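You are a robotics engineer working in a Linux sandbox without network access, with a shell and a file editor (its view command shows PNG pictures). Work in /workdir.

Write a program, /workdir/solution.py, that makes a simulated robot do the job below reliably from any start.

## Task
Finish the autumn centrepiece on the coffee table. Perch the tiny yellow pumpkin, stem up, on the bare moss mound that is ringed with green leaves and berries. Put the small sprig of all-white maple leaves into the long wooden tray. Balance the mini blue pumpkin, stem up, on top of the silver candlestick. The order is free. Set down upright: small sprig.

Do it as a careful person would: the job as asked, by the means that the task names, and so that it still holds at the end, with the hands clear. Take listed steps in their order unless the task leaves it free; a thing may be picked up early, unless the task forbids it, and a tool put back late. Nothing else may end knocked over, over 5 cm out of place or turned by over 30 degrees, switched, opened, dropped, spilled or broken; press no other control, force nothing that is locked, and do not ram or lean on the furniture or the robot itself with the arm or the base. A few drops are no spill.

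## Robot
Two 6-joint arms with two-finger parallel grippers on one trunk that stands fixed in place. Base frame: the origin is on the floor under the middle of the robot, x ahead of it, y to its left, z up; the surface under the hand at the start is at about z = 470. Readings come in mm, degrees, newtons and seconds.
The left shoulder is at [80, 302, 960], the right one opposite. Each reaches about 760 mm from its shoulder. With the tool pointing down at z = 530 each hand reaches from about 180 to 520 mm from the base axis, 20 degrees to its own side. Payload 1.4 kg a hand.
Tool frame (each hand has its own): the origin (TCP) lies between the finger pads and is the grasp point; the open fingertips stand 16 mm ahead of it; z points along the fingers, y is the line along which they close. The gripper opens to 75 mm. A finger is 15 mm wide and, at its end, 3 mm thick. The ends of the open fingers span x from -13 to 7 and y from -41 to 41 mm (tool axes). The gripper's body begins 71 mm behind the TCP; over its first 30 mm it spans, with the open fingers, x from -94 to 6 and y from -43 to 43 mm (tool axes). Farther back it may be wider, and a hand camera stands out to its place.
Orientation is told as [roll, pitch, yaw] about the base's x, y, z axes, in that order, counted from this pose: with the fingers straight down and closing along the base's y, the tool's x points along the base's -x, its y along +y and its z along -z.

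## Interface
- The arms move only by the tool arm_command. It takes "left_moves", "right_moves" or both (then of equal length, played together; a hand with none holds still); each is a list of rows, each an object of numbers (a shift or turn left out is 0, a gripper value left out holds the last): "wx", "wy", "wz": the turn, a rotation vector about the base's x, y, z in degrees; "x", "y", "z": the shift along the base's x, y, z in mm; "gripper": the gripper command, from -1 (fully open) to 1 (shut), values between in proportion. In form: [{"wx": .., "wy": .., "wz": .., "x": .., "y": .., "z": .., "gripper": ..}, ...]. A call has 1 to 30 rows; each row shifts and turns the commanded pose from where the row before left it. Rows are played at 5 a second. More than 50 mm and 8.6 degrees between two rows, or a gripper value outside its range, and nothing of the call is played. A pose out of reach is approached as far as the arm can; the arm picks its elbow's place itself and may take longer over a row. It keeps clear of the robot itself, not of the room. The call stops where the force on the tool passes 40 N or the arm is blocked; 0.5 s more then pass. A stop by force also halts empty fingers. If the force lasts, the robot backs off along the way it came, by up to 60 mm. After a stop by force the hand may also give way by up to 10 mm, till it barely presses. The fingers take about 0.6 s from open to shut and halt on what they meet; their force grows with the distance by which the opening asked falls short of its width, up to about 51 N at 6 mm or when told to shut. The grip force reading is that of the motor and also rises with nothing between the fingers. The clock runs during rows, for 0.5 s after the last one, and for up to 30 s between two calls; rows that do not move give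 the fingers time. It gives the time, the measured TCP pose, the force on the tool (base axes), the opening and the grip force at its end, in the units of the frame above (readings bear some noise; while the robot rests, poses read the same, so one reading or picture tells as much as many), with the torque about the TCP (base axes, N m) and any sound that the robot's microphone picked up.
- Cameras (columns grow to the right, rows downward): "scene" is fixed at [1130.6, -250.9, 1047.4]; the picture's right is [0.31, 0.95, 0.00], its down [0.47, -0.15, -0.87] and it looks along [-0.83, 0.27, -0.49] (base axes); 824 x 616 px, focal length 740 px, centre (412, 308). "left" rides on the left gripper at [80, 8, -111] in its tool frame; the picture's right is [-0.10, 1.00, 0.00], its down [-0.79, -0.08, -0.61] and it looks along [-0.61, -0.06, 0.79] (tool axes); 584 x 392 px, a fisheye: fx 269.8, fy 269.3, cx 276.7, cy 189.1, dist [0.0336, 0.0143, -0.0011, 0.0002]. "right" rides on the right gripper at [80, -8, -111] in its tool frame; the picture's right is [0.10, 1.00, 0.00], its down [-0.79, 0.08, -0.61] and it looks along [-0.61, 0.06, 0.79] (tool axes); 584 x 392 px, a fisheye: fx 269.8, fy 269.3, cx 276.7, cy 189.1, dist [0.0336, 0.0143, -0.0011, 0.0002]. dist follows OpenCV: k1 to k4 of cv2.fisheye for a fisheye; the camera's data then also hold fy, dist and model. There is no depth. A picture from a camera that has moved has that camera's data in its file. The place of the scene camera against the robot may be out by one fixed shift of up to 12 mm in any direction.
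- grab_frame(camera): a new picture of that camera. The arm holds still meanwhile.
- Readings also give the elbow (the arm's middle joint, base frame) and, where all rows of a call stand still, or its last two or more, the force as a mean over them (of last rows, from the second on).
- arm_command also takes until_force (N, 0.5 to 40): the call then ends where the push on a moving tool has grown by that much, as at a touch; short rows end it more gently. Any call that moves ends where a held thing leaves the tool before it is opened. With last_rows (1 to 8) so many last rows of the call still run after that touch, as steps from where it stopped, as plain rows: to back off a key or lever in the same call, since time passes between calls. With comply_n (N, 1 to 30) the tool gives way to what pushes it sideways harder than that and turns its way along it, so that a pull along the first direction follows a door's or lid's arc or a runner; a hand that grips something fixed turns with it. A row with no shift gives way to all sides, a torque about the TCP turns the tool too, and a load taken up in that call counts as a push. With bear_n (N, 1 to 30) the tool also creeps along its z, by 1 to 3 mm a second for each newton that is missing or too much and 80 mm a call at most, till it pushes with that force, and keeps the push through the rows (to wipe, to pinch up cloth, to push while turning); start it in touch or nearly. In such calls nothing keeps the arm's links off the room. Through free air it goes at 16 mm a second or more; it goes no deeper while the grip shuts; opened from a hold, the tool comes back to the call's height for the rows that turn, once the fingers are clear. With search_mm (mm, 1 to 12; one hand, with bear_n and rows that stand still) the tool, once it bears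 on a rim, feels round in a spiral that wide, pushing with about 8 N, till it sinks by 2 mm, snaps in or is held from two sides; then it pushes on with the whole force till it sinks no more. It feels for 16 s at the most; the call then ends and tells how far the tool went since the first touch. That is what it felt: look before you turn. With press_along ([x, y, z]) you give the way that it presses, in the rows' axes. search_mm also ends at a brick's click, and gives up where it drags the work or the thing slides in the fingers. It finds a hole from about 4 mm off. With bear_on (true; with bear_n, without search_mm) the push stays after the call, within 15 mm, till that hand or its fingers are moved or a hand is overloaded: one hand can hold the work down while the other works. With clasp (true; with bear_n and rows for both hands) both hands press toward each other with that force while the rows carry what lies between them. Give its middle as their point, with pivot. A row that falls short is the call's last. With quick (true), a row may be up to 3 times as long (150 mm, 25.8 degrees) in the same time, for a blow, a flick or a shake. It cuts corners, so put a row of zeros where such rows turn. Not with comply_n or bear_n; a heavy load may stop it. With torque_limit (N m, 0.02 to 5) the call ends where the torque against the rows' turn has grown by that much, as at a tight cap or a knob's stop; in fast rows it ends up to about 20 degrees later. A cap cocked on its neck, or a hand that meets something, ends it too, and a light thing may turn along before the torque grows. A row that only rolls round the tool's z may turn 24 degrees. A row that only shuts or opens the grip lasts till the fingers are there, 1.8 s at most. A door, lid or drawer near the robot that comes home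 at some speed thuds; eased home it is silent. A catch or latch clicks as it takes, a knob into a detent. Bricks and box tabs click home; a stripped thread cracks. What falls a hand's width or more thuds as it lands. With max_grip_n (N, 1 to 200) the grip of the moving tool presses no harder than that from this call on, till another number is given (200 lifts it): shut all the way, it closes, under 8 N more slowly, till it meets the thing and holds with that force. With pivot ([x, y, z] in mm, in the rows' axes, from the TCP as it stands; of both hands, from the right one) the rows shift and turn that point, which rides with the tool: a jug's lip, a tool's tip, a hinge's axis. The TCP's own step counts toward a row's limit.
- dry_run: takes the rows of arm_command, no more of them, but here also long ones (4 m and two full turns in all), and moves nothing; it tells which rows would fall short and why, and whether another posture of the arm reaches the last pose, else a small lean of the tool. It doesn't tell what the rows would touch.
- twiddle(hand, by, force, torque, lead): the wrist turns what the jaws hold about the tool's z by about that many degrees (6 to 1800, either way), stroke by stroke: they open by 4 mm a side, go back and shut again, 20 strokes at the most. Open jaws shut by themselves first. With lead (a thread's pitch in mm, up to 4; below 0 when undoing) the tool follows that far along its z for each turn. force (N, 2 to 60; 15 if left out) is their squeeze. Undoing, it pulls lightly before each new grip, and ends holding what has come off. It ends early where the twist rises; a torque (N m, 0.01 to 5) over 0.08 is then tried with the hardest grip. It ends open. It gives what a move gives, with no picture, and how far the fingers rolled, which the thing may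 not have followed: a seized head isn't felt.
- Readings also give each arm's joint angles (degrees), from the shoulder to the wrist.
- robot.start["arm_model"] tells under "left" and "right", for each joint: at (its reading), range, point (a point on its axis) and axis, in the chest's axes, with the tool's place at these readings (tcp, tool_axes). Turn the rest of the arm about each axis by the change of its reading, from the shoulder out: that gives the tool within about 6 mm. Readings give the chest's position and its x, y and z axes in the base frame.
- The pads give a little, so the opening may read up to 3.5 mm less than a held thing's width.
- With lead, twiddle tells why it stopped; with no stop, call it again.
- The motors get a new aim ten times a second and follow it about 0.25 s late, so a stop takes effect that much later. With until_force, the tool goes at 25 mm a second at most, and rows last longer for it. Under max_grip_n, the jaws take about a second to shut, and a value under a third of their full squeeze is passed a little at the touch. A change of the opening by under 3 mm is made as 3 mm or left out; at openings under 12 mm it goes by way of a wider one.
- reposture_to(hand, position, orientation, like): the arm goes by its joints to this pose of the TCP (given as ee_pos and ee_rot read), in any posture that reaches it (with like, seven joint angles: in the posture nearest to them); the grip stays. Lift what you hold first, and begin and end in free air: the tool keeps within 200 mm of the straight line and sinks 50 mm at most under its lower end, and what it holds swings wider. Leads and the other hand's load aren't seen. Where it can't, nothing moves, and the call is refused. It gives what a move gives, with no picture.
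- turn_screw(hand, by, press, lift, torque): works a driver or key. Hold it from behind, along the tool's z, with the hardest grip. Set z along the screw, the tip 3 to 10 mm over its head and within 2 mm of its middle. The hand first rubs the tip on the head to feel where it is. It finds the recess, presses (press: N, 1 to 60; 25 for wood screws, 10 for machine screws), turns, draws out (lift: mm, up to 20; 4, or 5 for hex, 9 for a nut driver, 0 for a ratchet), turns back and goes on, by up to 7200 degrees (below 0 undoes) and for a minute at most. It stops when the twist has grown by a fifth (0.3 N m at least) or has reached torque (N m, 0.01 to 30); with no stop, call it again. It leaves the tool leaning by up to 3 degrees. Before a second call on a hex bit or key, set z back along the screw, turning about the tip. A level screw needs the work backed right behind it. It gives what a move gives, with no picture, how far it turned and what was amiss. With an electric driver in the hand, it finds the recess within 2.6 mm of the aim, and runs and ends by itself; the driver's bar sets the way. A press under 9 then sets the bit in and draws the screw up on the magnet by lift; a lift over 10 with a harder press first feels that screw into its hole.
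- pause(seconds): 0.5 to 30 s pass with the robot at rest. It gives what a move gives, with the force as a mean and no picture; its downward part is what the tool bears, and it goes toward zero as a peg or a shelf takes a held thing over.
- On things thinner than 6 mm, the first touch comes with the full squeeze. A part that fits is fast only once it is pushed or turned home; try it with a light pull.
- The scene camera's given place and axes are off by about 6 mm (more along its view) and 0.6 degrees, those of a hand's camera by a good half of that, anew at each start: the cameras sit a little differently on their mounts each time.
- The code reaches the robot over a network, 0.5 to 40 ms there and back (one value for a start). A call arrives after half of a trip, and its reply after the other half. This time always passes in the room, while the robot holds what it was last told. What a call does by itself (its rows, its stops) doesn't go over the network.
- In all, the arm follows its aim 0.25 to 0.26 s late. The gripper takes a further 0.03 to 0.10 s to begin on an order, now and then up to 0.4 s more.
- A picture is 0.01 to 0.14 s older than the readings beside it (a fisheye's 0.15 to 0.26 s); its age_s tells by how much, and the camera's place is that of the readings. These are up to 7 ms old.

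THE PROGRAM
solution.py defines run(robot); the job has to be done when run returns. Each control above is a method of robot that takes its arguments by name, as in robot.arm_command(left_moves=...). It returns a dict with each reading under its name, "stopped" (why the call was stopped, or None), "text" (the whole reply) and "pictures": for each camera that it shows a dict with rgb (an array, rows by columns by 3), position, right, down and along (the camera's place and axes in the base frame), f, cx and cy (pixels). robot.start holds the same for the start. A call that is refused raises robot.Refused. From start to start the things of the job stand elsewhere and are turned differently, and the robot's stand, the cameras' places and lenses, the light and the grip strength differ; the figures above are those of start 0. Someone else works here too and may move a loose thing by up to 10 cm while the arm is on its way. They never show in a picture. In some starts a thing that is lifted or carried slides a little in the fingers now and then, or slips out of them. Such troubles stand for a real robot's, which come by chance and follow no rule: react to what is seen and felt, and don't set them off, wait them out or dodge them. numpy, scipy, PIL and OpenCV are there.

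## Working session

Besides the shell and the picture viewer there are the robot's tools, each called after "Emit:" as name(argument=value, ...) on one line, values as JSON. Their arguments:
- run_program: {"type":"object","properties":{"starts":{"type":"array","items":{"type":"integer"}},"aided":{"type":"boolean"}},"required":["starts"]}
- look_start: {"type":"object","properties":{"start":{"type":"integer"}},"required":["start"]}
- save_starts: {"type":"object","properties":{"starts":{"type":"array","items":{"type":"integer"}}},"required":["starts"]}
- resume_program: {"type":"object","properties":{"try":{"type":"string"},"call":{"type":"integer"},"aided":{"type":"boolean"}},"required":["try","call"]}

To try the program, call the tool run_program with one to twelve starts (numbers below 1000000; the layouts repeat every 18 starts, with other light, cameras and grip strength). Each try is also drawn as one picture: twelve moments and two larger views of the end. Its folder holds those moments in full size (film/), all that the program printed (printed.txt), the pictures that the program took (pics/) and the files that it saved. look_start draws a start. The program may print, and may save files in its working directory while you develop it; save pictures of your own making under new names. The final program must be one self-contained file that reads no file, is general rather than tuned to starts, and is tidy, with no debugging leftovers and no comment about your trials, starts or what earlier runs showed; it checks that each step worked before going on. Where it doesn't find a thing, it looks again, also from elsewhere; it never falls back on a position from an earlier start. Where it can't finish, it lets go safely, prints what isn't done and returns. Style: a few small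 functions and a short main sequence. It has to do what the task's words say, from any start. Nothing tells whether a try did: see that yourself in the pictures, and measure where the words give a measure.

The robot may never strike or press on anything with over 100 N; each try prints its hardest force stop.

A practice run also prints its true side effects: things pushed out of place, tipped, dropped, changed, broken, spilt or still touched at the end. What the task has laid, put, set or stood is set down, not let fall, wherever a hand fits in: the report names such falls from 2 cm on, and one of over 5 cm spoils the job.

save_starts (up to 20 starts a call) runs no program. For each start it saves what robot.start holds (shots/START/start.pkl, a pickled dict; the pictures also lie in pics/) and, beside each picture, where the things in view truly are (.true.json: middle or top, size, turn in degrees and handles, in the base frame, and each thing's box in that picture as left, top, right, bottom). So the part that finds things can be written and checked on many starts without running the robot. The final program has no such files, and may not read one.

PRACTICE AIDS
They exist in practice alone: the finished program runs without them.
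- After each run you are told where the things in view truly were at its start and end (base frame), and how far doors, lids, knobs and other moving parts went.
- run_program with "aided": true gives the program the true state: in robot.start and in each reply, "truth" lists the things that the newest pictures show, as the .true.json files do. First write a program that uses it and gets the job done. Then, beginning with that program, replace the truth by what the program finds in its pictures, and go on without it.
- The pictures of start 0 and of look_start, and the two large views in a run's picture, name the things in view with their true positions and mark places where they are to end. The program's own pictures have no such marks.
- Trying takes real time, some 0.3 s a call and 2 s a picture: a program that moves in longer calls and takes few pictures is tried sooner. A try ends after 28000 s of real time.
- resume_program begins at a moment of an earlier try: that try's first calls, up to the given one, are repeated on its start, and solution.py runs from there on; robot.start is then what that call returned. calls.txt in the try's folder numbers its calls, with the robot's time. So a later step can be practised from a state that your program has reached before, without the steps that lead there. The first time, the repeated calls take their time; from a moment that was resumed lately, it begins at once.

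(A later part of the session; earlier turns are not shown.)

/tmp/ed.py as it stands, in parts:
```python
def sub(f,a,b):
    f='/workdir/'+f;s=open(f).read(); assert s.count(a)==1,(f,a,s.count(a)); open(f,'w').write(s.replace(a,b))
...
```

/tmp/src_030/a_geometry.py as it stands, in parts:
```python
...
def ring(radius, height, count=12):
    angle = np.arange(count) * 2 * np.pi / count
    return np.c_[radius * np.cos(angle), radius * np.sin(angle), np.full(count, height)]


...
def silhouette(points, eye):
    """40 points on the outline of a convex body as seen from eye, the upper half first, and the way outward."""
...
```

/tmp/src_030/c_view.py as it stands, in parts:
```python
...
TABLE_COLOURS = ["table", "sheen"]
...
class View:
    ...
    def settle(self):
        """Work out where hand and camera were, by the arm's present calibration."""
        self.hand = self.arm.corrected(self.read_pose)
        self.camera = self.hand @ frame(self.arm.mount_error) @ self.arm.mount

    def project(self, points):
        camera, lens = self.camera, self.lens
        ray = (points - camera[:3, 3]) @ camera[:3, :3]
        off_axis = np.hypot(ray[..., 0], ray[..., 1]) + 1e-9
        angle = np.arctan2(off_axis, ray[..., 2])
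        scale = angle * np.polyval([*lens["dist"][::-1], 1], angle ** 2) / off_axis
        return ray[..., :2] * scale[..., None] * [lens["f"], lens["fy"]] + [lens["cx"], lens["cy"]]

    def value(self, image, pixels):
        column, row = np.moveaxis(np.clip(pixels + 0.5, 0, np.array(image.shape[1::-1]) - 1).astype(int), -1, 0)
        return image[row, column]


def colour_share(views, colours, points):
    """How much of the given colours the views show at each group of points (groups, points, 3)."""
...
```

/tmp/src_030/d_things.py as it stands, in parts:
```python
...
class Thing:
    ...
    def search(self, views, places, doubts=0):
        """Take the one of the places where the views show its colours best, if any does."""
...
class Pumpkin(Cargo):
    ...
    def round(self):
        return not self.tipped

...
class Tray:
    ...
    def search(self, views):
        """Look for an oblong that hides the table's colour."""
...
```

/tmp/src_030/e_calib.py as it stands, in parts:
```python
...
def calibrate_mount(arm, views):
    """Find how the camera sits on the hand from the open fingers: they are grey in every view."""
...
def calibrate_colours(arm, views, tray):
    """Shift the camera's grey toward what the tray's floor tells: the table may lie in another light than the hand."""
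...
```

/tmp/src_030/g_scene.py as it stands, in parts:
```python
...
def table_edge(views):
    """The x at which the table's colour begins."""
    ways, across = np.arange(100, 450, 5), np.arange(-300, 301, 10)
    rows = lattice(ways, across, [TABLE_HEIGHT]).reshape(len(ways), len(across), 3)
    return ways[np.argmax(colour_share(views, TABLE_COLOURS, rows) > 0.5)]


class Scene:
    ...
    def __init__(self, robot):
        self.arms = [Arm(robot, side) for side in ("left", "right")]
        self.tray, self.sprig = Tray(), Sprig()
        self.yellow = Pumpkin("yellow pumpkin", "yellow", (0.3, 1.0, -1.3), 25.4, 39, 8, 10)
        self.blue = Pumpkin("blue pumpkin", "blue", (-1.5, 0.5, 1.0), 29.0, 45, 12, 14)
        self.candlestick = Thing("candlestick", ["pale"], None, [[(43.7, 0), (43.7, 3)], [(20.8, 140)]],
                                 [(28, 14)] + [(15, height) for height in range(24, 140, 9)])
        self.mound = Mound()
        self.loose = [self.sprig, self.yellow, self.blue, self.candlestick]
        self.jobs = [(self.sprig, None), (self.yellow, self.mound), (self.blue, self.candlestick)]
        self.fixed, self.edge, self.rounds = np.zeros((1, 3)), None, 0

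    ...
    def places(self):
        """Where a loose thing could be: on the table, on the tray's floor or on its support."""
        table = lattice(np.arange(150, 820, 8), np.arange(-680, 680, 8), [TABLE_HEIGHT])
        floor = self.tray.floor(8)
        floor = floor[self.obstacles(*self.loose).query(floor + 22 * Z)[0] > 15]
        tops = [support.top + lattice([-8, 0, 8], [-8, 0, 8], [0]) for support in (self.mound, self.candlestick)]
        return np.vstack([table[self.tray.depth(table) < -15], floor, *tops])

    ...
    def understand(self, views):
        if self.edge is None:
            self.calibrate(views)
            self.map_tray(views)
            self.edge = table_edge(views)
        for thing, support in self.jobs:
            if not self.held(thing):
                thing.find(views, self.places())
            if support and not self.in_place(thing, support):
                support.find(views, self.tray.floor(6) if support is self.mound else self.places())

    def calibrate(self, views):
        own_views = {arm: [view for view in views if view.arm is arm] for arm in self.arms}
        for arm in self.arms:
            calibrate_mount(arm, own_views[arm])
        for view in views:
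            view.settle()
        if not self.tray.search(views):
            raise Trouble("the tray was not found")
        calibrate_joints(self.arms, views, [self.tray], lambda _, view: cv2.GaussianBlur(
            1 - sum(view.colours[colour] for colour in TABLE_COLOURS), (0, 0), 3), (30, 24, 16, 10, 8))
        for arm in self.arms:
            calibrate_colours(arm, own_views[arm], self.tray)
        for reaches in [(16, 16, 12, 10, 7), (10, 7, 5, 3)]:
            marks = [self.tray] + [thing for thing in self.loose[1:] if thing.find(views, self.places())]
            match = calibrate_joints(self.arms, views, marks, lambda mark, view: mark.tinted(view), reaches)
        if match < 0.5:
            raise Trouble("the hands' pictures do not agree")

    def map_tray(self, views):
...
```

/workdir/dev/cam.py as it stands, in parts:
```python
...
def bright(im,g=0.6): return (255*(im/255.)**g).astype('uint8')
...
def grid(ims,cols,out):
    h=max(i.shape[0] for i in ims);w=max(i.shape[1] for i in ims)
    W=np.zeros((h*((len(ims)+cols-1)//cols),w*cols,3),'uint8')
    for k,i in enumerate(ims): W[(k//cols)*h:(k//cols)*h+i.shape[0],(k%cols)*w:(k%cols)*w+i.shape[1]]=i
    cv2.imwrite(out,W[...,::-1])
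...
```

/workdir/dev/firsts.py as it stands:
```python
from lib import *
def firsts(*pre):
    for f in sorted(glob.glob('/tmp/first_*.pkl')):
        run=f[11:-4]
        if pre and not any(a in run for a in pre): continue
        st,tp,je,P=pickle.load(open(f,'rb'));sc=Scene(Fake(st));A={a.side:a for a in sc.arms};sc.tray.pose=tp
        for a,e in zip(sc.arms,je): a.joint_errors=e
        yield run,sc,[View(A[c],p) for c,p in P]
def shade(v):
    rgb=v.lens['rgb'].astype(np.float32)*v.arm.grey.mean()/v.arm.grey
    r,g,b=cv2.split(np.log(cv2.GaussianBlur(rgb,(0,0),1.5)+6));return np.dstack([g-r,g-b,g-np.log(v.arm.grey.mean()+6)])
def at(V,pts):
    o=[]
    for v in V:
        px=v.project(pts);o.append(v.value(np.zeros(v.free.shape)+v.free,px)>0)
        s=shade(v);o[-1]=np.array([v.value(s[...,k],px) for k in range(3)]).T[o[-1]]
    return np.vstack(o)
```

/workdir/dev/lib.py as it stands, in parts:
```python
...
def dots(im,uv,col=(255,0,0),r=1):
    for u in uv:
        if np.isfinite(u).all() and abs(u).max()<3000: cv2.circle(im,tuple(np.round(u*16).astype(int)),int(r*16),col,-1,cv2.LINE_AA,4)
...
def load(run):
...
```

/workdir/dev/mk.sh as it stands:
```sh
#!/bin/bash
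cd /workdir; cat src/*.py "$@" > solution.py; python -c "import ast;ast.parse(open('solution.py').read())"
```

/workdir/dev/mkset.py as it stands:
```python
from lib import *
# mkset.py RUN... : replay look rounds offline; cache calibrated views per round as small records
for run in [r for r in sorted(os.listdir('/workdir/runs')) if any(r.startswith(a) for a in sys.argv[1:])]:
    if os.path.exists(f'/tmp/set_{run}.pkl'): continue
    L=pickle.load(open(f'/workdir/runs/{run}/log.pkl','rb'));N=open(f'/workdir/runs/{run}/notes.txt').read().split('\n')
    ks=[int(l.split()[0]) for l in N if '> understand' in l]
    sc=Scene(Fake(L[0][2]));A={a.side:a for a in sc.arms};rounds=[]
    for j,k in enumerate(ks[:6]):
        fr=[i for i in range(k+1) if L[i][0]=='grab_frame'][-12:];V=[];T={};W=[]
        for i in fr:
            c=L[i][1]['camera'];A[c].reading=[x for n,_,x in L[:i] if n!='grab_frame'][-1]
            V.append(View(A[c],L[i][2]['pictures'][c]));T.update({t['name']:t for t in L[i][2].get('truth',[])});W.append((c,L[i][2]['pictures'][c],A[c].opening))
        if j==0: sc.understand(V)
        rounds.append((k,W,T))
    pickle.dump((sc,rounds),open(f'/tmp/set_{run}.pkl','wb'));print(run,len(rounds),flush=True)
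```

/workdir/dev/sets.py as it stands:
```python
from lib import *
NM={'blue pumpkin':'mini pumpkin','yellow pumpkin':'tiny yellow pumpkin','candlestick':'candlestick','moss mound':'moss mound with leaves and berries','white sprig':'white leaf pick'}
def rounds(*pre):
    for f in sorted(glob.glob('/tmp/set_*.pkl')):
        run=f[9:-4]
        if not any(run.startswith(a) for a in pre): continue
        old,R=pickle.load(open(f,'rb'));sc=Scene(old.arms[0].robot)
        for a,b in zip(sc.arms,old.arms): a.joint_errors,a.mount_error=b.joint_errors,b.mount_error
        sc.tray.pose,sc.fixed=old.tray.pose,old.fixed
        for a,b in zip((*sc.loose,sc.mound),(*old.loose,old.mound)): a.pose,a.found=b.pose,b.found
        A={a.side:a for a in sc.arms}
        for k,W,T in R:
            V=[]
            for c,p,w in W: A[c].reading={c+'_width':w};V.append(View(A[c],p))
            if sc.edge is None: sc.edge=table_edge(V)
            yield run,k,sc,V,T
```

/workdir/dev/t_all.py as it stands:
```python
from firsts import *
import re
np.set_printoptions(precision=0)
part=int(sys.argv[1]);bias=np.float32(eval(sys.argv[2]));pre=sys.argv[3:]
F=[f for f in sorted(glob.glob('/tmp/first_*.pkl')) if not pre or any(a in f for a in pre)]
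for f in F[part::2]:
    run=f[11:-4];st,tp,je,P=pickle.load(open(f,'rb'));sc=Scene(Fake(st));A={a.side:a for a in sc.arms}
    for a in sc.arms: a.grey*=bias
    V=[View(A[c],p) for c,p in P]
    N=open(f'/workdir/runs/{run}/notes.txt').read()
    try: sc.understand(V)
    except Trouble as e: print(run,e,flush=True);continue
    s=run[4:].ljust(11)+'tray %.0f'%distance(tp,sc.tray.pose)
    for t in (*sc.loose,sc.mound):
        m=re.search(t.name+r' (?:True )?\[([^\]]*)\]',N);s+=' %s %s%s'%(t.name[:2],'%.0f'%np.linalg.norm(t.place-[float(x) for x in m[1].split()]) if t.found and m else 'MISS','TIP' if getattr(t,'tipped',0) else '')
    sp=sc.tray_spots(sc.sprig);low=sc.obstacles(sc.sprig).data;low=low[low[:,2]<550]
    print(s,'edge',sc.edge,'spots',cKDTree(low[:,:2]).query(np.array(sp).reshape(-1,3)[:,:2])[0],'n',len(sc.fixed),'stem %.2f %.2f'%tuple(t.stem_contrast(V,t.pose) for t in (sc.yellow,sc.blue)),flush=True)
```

```bash
cd /workdir/dev; sed -n '/planned blue/,$p' ../runs/031_start107015/notes.txt | grep -v "sprig\|yellow\|mound\|back_off" | cut -c1-170
```

```text
125    planned blue pumpkin right [0] cost 6 direct  0.4s
125 > pick_up blue pumpkin
126    off by 8.5 {} 27
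129   track blue pumpkin [ 289.6 -261.9  471.4] moved [ 3.2  1.3 -2. ] m 0.80 err [-4.4  2.1  1.4] tilt 0 w 72.6
131   track blue pumpkin [ 290.2 -262.1  470.3] moved [ 0.6 -0.2 -1.2] m 0.85 err [-3.8  1.9  0.3] tilt 0 w 72.6
133   track blue pumpkin [ 291.1 -262.2  470.5] moved [ 0.9 -0.   0.3] m 0.80 err [-2.9  1.8  0.5] tilt 0 w 72.6
135   track blue pumpkin [ 292.1 -261.6  470.8] moved [1.  0.5 0.3] m 0.76 err [-1.9  2.4  0.8] tilt 0 w 72.6
138   track blue pumpkin [ 293.8 -261.6  492.1] moved [ 0.  -0.1 -2.4] m 0.50 err [ 0.8  3.4 -2.9] tilt 0 w 56.6
138    planned blue pumpkin right [] cost 2 direct  0.0s
138 > set_down candlestick right
141   track blue pumpkin [ 141.2 -490.7  663.9] moved [-0.  -0.1 -0.8] m 0.46 err [ 1.2  2.3 -2.1] tilt 1 w 56.6
141   track candlestick [ 135.3 -494.9  471. ] moved [-7.  -2.   0.6] m 0.52 err [-166.7  -35.9    1. ] tilt 0 w 56.6
143   track blue pumpkin [ 137.9 -495.7  650.3] moved [-0.1 -0.4 -0.3] m 0.41 err [ 0.9  0.3 -2.7] tilt 0 w 56.6
143   track candlestick [ 128.3 -502.1  470.5] moved [-7.  -7.2 -0.5] m 0.64 err [-173.7  -43.1    0.5] tilt 0 w 56.6
145   track blue pumpkin [ 130.8 -502.   634.3] moved [0.1 0.2 0.2] m 0.48 err [ 0.8 -0.  -1.7] tilt 0 w 56.6
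145   track candlestick [ 130.9 -502.1  469.1] moved [ 2.6 -0.  -1.4] m 0.64 err [-171.1  -43.1   -0.9] tilt 0 w 56.6
147   track blue pumpkin [ 132.  -502.4  619.1] moved [-0.  -0.   0.3] m 0.56 err [ 2.   0.6 -0.9] tilt 0 w 56.6
147 > touch_down right
160 TROUBLE touch_down the blue pumpkin met nothing to stand on
160   sank [  0.8  -0.8 -32.   -0.1  -0.1   0.2] foot [ 131.7 -503.5  587.5] [-0.6, -0.5, 1.5] [-58.2  51.9 116.4   7.1  -7.6 -37.9]
160 TROUBLE set_down the blue pumpkin met nothing to stand on
176    off by 6.6 {} 8
187 > understand
187    blue pumpkin True [ 132.  -502.4  619.1] 0.56
187    candlestick True [ 300.  -455.4  469.5] 0.68
187   tray [ 523.3 -246.3  468.8] [array([ 1.4,  1.1, -1.5,  4.2, -0.4, -2. ]), array([ 0.6, -0.9,  1.4, -0.7, -0.2, -0.5])]
187    planned blue pumpkin right [] cost 0 direct  0.0s
187 > set_down candlestick right
190   track blue pumpkin [ 302.2 -454.7  664.2] moved [ 0.1  0.2 -0.6] m 0.48 err [ 2.2  2.3 -3.8] tilt 1 w 56.6
190   track candlestick [ 299.  -457.7  470.9] moved [-1.  -2.3  1.4] m 0.61 err [-3.   1.3  0.9] tilt 0 w 56.6
192   track blue pumpkin [ 299.7 -456.4  652. ] moved [-0.  -0.1  1.5] m 0.48 err [ 1.7  0.6 -2. ] tilt 1 w 56.6
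192   track candlestick [ 298.8 -458.4  473.9] moved [-0.2 -0.6  3. ] m 0.74 err [-3.2  0.6  3.9] tilt 0 w 56.6
194   track blue pumpkin [ 300.5 -458.9  637.4] moved [-0.  -0.1 -0.8] m 0.48 err [ 1.5  0.1 -2.6] tilt 1 w 56.6
194   track candlestick [ 297.9 -458.9  475.5] moved [-0.9 -0.5  1.6] m 0.85 err [-4.1  0.1  5.5] tilt 0 w 56.6
196   track blue pumpkin [ 299.7 -458.9  625.5] moved [0.1 0.2 0.1] m 0.37 err [ 1.7  0.1 -2.5] tilt 1 w 56.6
196 > touch_down right
206   sank [ -0.1  -0.3 -17.8   0.2   0.1   0.2] foot [ 298.3 -459.4  608.1] [2.4, -1.4, -0.9] [-32.9  58.8  89.9  29.4  -0.9  -3.1]
208    off by 8.5 {'tolerance': 12} 10
210   track blue pumpkin [ 296.4 -456.5  609.5] moved [-2.   2.9  1.4] m 0.78 err [-0.6  2.5 -0.5] tilt 0 w 70.7
212    off by 6.0 {} 2
237 > understand
237    blue pumpkin True [ 296.3 -455.5  611.1] 0.94
237    candlestick True [ 297.9 -458.9  475.5] 0.85
237   tray [ 523.3 -246.3  468.8] [array([ 1.4,  1.1, -1.5,  4.2, -0.4, -2. ]), array([ 0.6, -0.9,  1.4, -0.7, -0.2, -0.5])]
```

```bash
cd /workdir/dev; grep -n "candlestick\|understand" ../runs/031_start107015/notes.txt | head -8 | cut -c1-140; python mkset.py 031; cat > t_x.py <<'E'
from sets import *
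for run,k,sc,V,T in rounds('031'):
    for a in sc.arms: 
        own=[v for v in V if v.arm is a]
        if not hasattr(a,'done'): calibrate_colours(a,own,sc.tray);a.done=1
    c=sc.candlestick;P=sc.places()
    i=colour_share(V,c.colours,P[:,None]+c.inside);o=colour_share(V,c.colours,P[:,None]+c.outside);s=i-.7*o
    near=np.linalg.norm(P[:,:2]-[300,-457],axis=1)<20
    a=np.where(near,s,-9).argmax();b=np.where(np.linalg.norm(P[:,:2]-[300,-457],axis=1)>50,s,-9).argmax()
    print(k,'edge',sc.edge,'true',P[a],'%.2f %.2f %.2f'%(i[a],o[a],s[a]),'other',P[b],'%.2f %.2f %.2f'%(i[b],o[b],s[b]))
    if k<40:
        ims=[]
        for v in V[:6]:
            im=bright(v.lens['rgb'],.6)
            for p,col in((P[a],(0,255,0)),(P[b],(255,0,0))):
                for body in c.bodies: dots(im,v.project(silhouette(body+p,v.camera[:3,3])[0]),col,.8)
            ims.append(im)
        grid(ims,3,'/workdir/pics/m.png')
E
python t_x.py
```

```text
1:27 > understand
5:27    candlestick True [ 145.5 -494.3  469.8] 0.57
14:59 > understand
18:59    candlestick True [ 142.3 -492.9  470.3] 0.69
60:138 > set_down candlestick right
62:141   track candlestick [ 135.3 -494.9  471. ] moved [-7.  -2.   0.6] m 0.52 err [-166.7  -35.9    1. ] tilt 0 w 56.6
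64:143   track candlestick [ 128.3 -502.1  470.5] moved [-7.  -7.2 -0.5] m 0.64 err [-173.7  -43.1    0.5] tilt 0 w 56.6
66:145   track candlestick [ 130.9 -502.1  469.1] moved [ 2.6 -0.  -1.4] m 0.64 err [-171.1  -43.1   -0.9] tilt 0 w 56.6
031_start107015 4
27 edge 185 true [ 294. -456.  470.] 0.65 0.21 0.50 other [ 150. -496.  470.] 0.81 0.37 0.55
59 edge 185 true [ 302. -456.  470.] 0.64 0.11 0.56 other [ 150. -488.  470.] 0.76 0.28 0.56
187 edge 185 true [ 302. -456.  470.] 0.75 0.41 0.46 other [ 150. -128.  470.] 0.89 0.63 0.44
237 edge 185 true [ 294. -456.  470.] 0.44 0.20 0.30 other [ 150. -496.  470.] 0.81 0.41 0.53
```

View /workdir/pics/m.png

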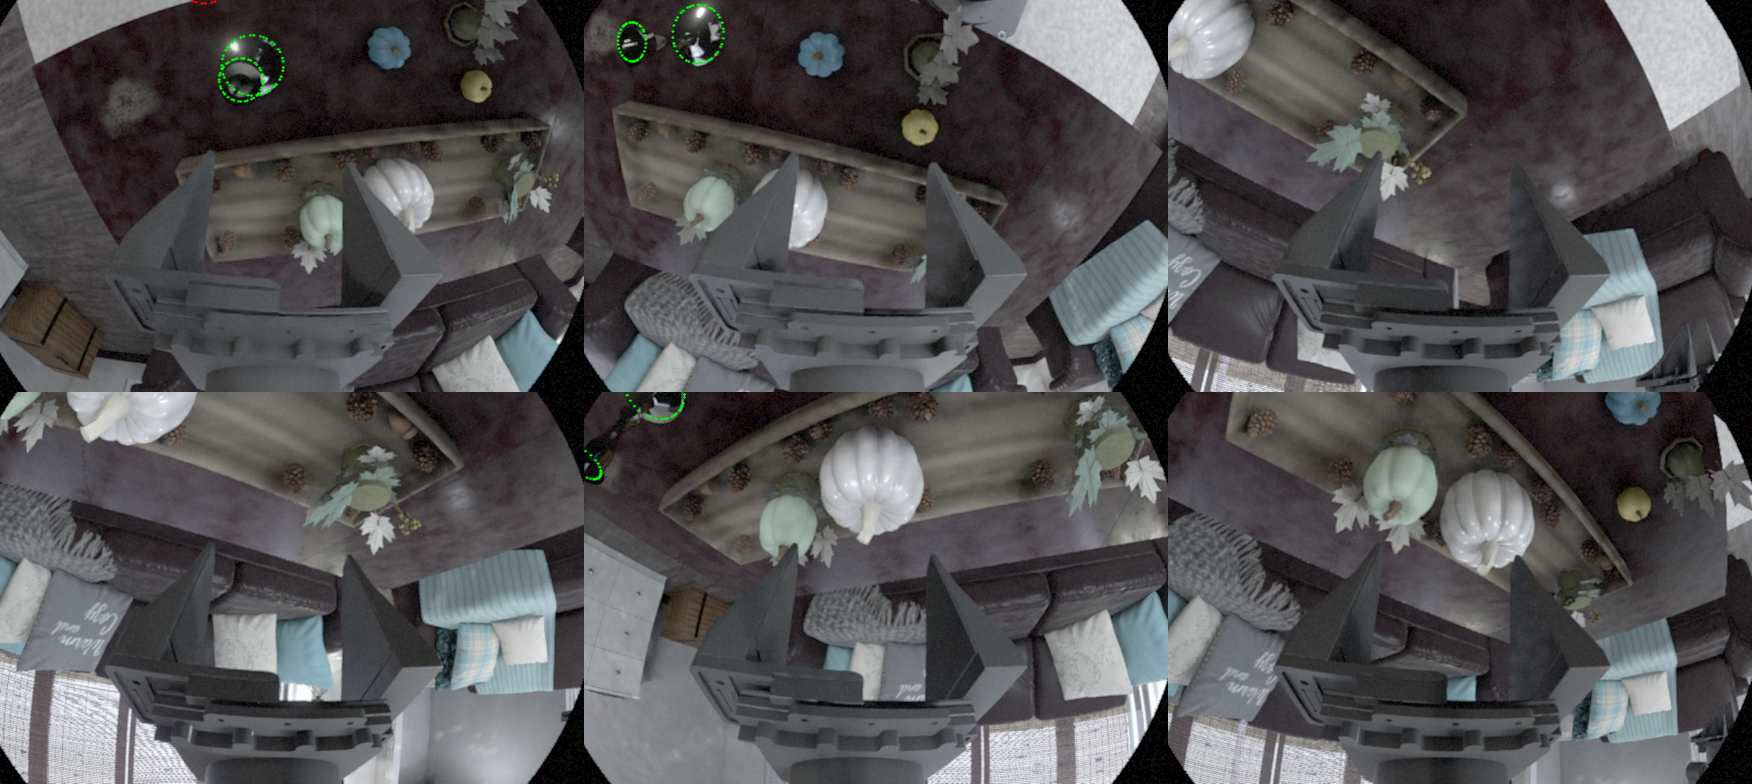

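```bash
cd /workdir/dev; cat t_wood.py | head -20; python t_wood.py 025 >/dev/null 2>&1; python t_wood.py 026 >/dev/null 2>&1; python t_wood.py 031 >/dev/null 2>&1; ls /tmp/first_* | sed 's/.*first_//; s/_.*//' | uniq -c; df -h /tmp | tail -1
```

```text
from lib import *
import re
np.set_printoptions(precision=2)
out={}
for d in sorted(glob.glob('/workdir/runs/0*_start*')):
    run=d.split('/')[-1]
    if run[:3] not in sys.argv[1].split(',') or not os.path.exists(d+'/log.pkl'): continue
    N=open(d+'/notes.txt').read();m=re.search(r'tray \[([^\]]*)\] \[array\(\[([^\]]*)\]\), array\(\[([^\]]*)\]',N)
    if not m: continue
    L=pickle.load(open(d+'/log.pkl','rb'));sc=Scene(Fake(L[0][2]));A={a.side:a for a in sc.arms}
    sc.tray.pose=frame([float(x) for x in m[1].split()])
    for a,s in zip(sc.arms,(m[2],m[3])): a.joint_errors=np.array([float(x) for x in s.split(',')])
    P=[(kw['camera'],r['pictures'][kw['camera']]) for n,kw,r in L[1:40] if n=='grab_frame'][:12]
    out[run]=(L[0][2],sc.tray.pose,[a.joint_errors for a in sc.arms],P)
    pickle.dump(out[run],open(f'/tmp/first_{run}.pkl','wb'));out={}
     10 015
      6 016
     12 017
      4 019
      6 020
      4 021
     12 023
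      2 025
     10 026
      1 031
/dev/vda        252G   14G   68G  18% /
```

```bash
cd /workdir/dev; cat > t_marg.py <<'E'
from firsts import *
import re
part=int(sys.argv[1]);F=sorted(glob.glob('/tmp/first_*.pkl'))[part::2];out=[]
for run,sc,V in firsts(*[f[11:-4] for f in F]):
    if '/tmp/first_'+run+'.pkl' not in F: continue
    N=open(f'/workdir/runs/{run}/notes.txt').read()
    for a in sc.arms: calibrate_mount(a,[v for v in V if v.arm is a])
    for v in V: v.settle()
    for a in sc.arms: calibrate_colours(a,[v for v in V if v.arm is a],sc.tray)
    edge=table_edge(V);P=sc.places();P=P[P[:,2]<475];rec={'run':run,'edge':edge,'P':P.astype(np.int16)}
    rec['ring']=colour_share(V,TABLE_COLOURS,P[:,None]+ring(65,0,12)).astype(np.float16)
    for th in sc.loose:
        m=re.search(th.name+r' (?:True )?\[([^\]]*)\]',N);true=np.array([float(x) for x in m[1].split()])
        if run.startswith('031') and th is sc.candlestick: true=np.array([300,-456,470.])
        i=colour_share(V,th.colours,P[:,None]+th.inside);k=np.nonzero(i>.15)[0]
        o=colour_share(V,th.colours,P[k][:,None]+th.outside)
        seen=sum(v.value(v.free,v.project(P[k][:,None]+th.inside)).mean(-1) for v in V)
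        rec[th.name]=(true,k,i[k],o,seen)
    out.append(rec)
pickle.dump(out,open(f'/tmp/marg{part}.pkl','wb'))
E
time (python t_marg.py 0 & python t_marg.py 1; wait)
```

```text
real	2m33.576s
user	4m57.823s
sys	0m2.352s
```

```bash
cd /workdir/dev; cat > t_x.py <<'E'
import pickle,numpy as np
R=sum((pickle.load(open(f'/tmp/marg{p}.pkl','rb')) for p in (0,1)),[])
print(len(R))
for name in ('candlestick','white sprig','yellow pumpkin','blue pumpkin'):
  print(name,'true-edge min',min(r[name][0][0]-r['edge'] for r in R).round(),'seen min',np.sort([r[name][4][np.linalg.norm(r['P'][r[name][1]][:,:2]-r[name][0][:2],axis=1).argmin()] for r in R])[:4].round(1))
  for opt in ('now','edge','edge+reg','edge+ring','edge+ring+reg'):
    M=[]
    for r in R:
        true,k,i,o,seen=r[name];P=r['P'][k];s=i-.7*o
        if 'reg' in opt: s=s*(seen+.1)/(seen+.5)
        if 'edge' in opt: s=np.where(P[:,0]>r['edge']+15,s,-1)
        if 'ring' in opt: s=np.where(r['ring'][k]>.3,s,-1)
        d=np.linalg.norm(P[:,:2]-true[:2],axis=1);f=np.where(d>60,s,-1)
        M.append((s[d<20].max(initial=-1)-f.max(),s[d<20].max(initial=-1),r['run'][4:],P[f.argmax()][:2].tolist()))
    M.sort();print('  ',opt,'true min %.2f'%min(m[1] for m in M),[(round(float(m[0]),2),*m[2:]) for m in M[:4]])
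E
python t_x.py
```

```text
67
candlestick true-edge min 36.0 seen min [3.1 3.1 3.1 3.6]
   now true min 0.50 [(-0.05, 'start107015', [150, -496]), (0.11, 'start113', [150, -488]), (0.12, 'start7097', [150, -472]), (0.13, 'start70', [150, -200])]
   edge true min 0.50 [(0.23, 'start107015', [646, -320]), (0.3, 'start125', [806, -448]), (0.31, 'start2000', [350, -616]), (0.31, 'start2024', [206, -480])]
   edge+reg true min 0.46 [(0.21, 'start107015', [646, -320]), (0.29, 'start2000', [350, -616]), (0.3, 'start125', [806, -448]), (0.31, 'start84', [422, -608])]
   edge+ring true min 0.50 [(0.23, 'start107015', [646, -320]), (0.3, 'start125', [806, -448]), (0.31, 'start2000', [350, -616]), (0.31, 'start2024', [206, -480])]
   edge+ring+reg true min 0.46 [(0.21, 'start107015', [646, -320]), (0.29, 'start2000', [350, -616]), (0.3, 'start125', [806, -448]), (0.31, 'start84', [422, -608])]
white sprig true-edge min 42.0 seen min [5.  5.  5.  5.1]
   now true min 0.43 [(0.24, 'start2031', [694, 392]), (0.26, 'start8098', [542, 504]), (0.27, 'start123', [694, 400]), (0.27, 'start3093', [694, 392])]
   edge true min 0.43 [(0.24, 'start2031', [694, 392]), (0.26, 'start8098', [542, 504]), (0.27, 'start123', [694, 400]), (0.27, 'start3093', [694, 392])]
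   edge+reg true min 0.41 [(0.23, 'start2031', [694, 392]), (0.24, 'start8098', [542, 504]), (0.26, 'start70', [550, 504]), (0.26, 'start2000', [462, 224])]
   edge+ring true min 0.43 [(0.24, 'start2031', [694, 392]), (0.27, 'start3093', [694, 392]), (0.28, 'start2000', [462, 224]), (0.29, 'start123', [686, 400])]
   edge+ring+reg true min 0.41 [(0.23, 'start2031', [694, 392]), (0.26, 'start2000', [462, 224]), (0.27, 'start3093', [694, 392]), (0.28, 'start123', [686, 400])]
yellow pumpkin true-edge min 23.0 seen min [4.7 4.7 4.8 4.9]
   now true min 0.35 [(0.53, 'start123', [710, 408]), (0.55, 'start129', [438, 448]), (0.58, 'start54', [302, 344]), (0.59, 'start126', [310, 344])]
   edge true min 0.35 [(0.53, 'start123', [710, 408]), (0.55, 'start129', [438, 448]), (0.58, 'start54', [302, 344]), (0.59, 'start126', [310, 344])]
   edge+reg true min 0.32 [(0.5, 'start123', [710, 408]), (0.52, 'start129', [438, 448]), (0.54, 'start54', [302, 344]), (0.55, 'start126', [310, 344])]
   edge+ring true min 0.35 [(0.53, 'start123', [710, 408]), (0.55, 'start129', [438, 448]), (0.58, 'start54', [302, 344]), (0.59, 'start126', [310, 344])]
   edge+ring+reg true min 0.32 [(0.5, 'start123', [710, 408]), (0.52, 'start129', [438, 448]), (0.54, 'start54', [302, 344]), (0.55, 'start126', [310, 344])]
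blue pumpkin true-edge min 30.0 seen min [5.1 5.3 5.3 5.4]
   now true min 0.51 [(0.54, 'start2006', [374, -320]), (0.55, 'start4094', [390, -320]), (0.56, 'start2024', [382, -320]), (0.62, 'start107015', [294, -328])]
   edge true min 0.51 [(0.54, 'start2006', [374, -320]), (0.55, 'start4094', [390, -320]), (0.56, 'start2024', [382, -320]), (0.62, 'start107015', [294, -328])]
   edge+reg true min 0.48 [(0.51, 'start2006', [374, -320]), (0.52, 'start4094', [390, -320]), (0.53, 'start2024', [382, -320]), (0.58, 'start107015', [294, -328])]
   edge+ring true min 0.51 [(0.54, 'start2006', [374, -320]), (0.55, 'start4094', [390, -320]), (0.56, 'start2024', [382, -320]), (0.62, 'start107015', [294, -328])]
   edge+ring+reg true min 0.48 [(0.51, 'start2006', [374, -320]), (0.52, 'start4094', [390, -320]), (0.53, 'start2024', [382, -320]), (0.58, 'start107015', [294, -328])]
```

```bash
cd /workdir; PYTHONPATH=/tmp python - <<'E'
from ed import *
f='src/g_scene.py'
sub(f,'self.fixed, self.edge, self.rounds = np.zeros((1, 3)), None, 0','self.fixed, self.mapped, self.edge, self.rounds = np.zeros((1, 3)), False, None, 0')
sub(f,'np.arange(150, 820, 8)','np.arange(self.edge + 12, 820, 8)')
sub(f,'''        if self.edge is None:
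            self.calibrate(views)
            self.map_tray(views)
            self.edge = table_edge(views)
''','''        if not self.mapped:
            self.calibrate(views)
            self.map_tray(views)
            self.mapped = True
''')
sub(f,'''(10, 7, 5, 3)]:
''','''(10, 7, 5, 3)]:
            self.edge = table_edge(views)
''')
E
cd dev; sed -i 's/edge=table_edge(V);P=sc.places()/edge=sc.edge=table_edge(V);P=sc.places()/' t_marg.py; (python t_all.py 0 '[1,1,1]' > /tmp/a0.txt 2>&1 & python t_all.py 1 '[1,1,1]' > /tmp/a1.txt 2>&1; wait); cat /tmp/a0.txt /tmp/a1.txt | wc -l; grep "MISS\|TIP\|rror\|not" /tmp/a?.txt | cut -c1-160; cat /tmp/a?.txt | awk '{m=0; for(i=3;i<=13;i+=2) if($i+0>m) m=$i+0; if(m>2) print}' | cut -c1-70; cat /tmp/a?.txt | awk '{print $15}' | sort -n | uniq -c | tr '\n' ';'
```

```text
67
      1 spots;      5 135;      3 180;     12 185;      3 190;      2 225;      1 230;      7 235;      8 240;      5 245;      4 280;      5 285;      3 290;      2 335;      6 340;
```

```bash
cd /workdir; grep 107015 /tmp/a?.txt | cut -c1-120; dev/mk.sh dev/tap.py; python -c "
print([ (s,s%18) for s in [107015,200017,210010,220002,230011,240003,250002,260004,270013,280005,290014,300006]])"
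```

```text
/tmp/a0.txt:start107015tray 1 wh 1 ye 1 bl 1 ca 158 mo 1 edge 180 spots [72. 61. 59. 48. 44.] n 8382 stem 0.60 1.31
[(107015, 5), (200017, 1), (210010, 4), (220002, 6), (230011, 7), (240003, 9), (250002, 0), (260004, 12), (270013, 13), (280005, 15), (290014, 16), (300006, 0)]
```

```bash
cd /workdir; dev/mk.sh; md5sum solution.py; awk 'length>120' solution.py | wc -l; grep -c "pickle\|Tap" solution.py; cp solution.py /tmp/sol_032.py
```

```text
24ca976862d198a7246365443de7aebc  solution.py
0
0
```

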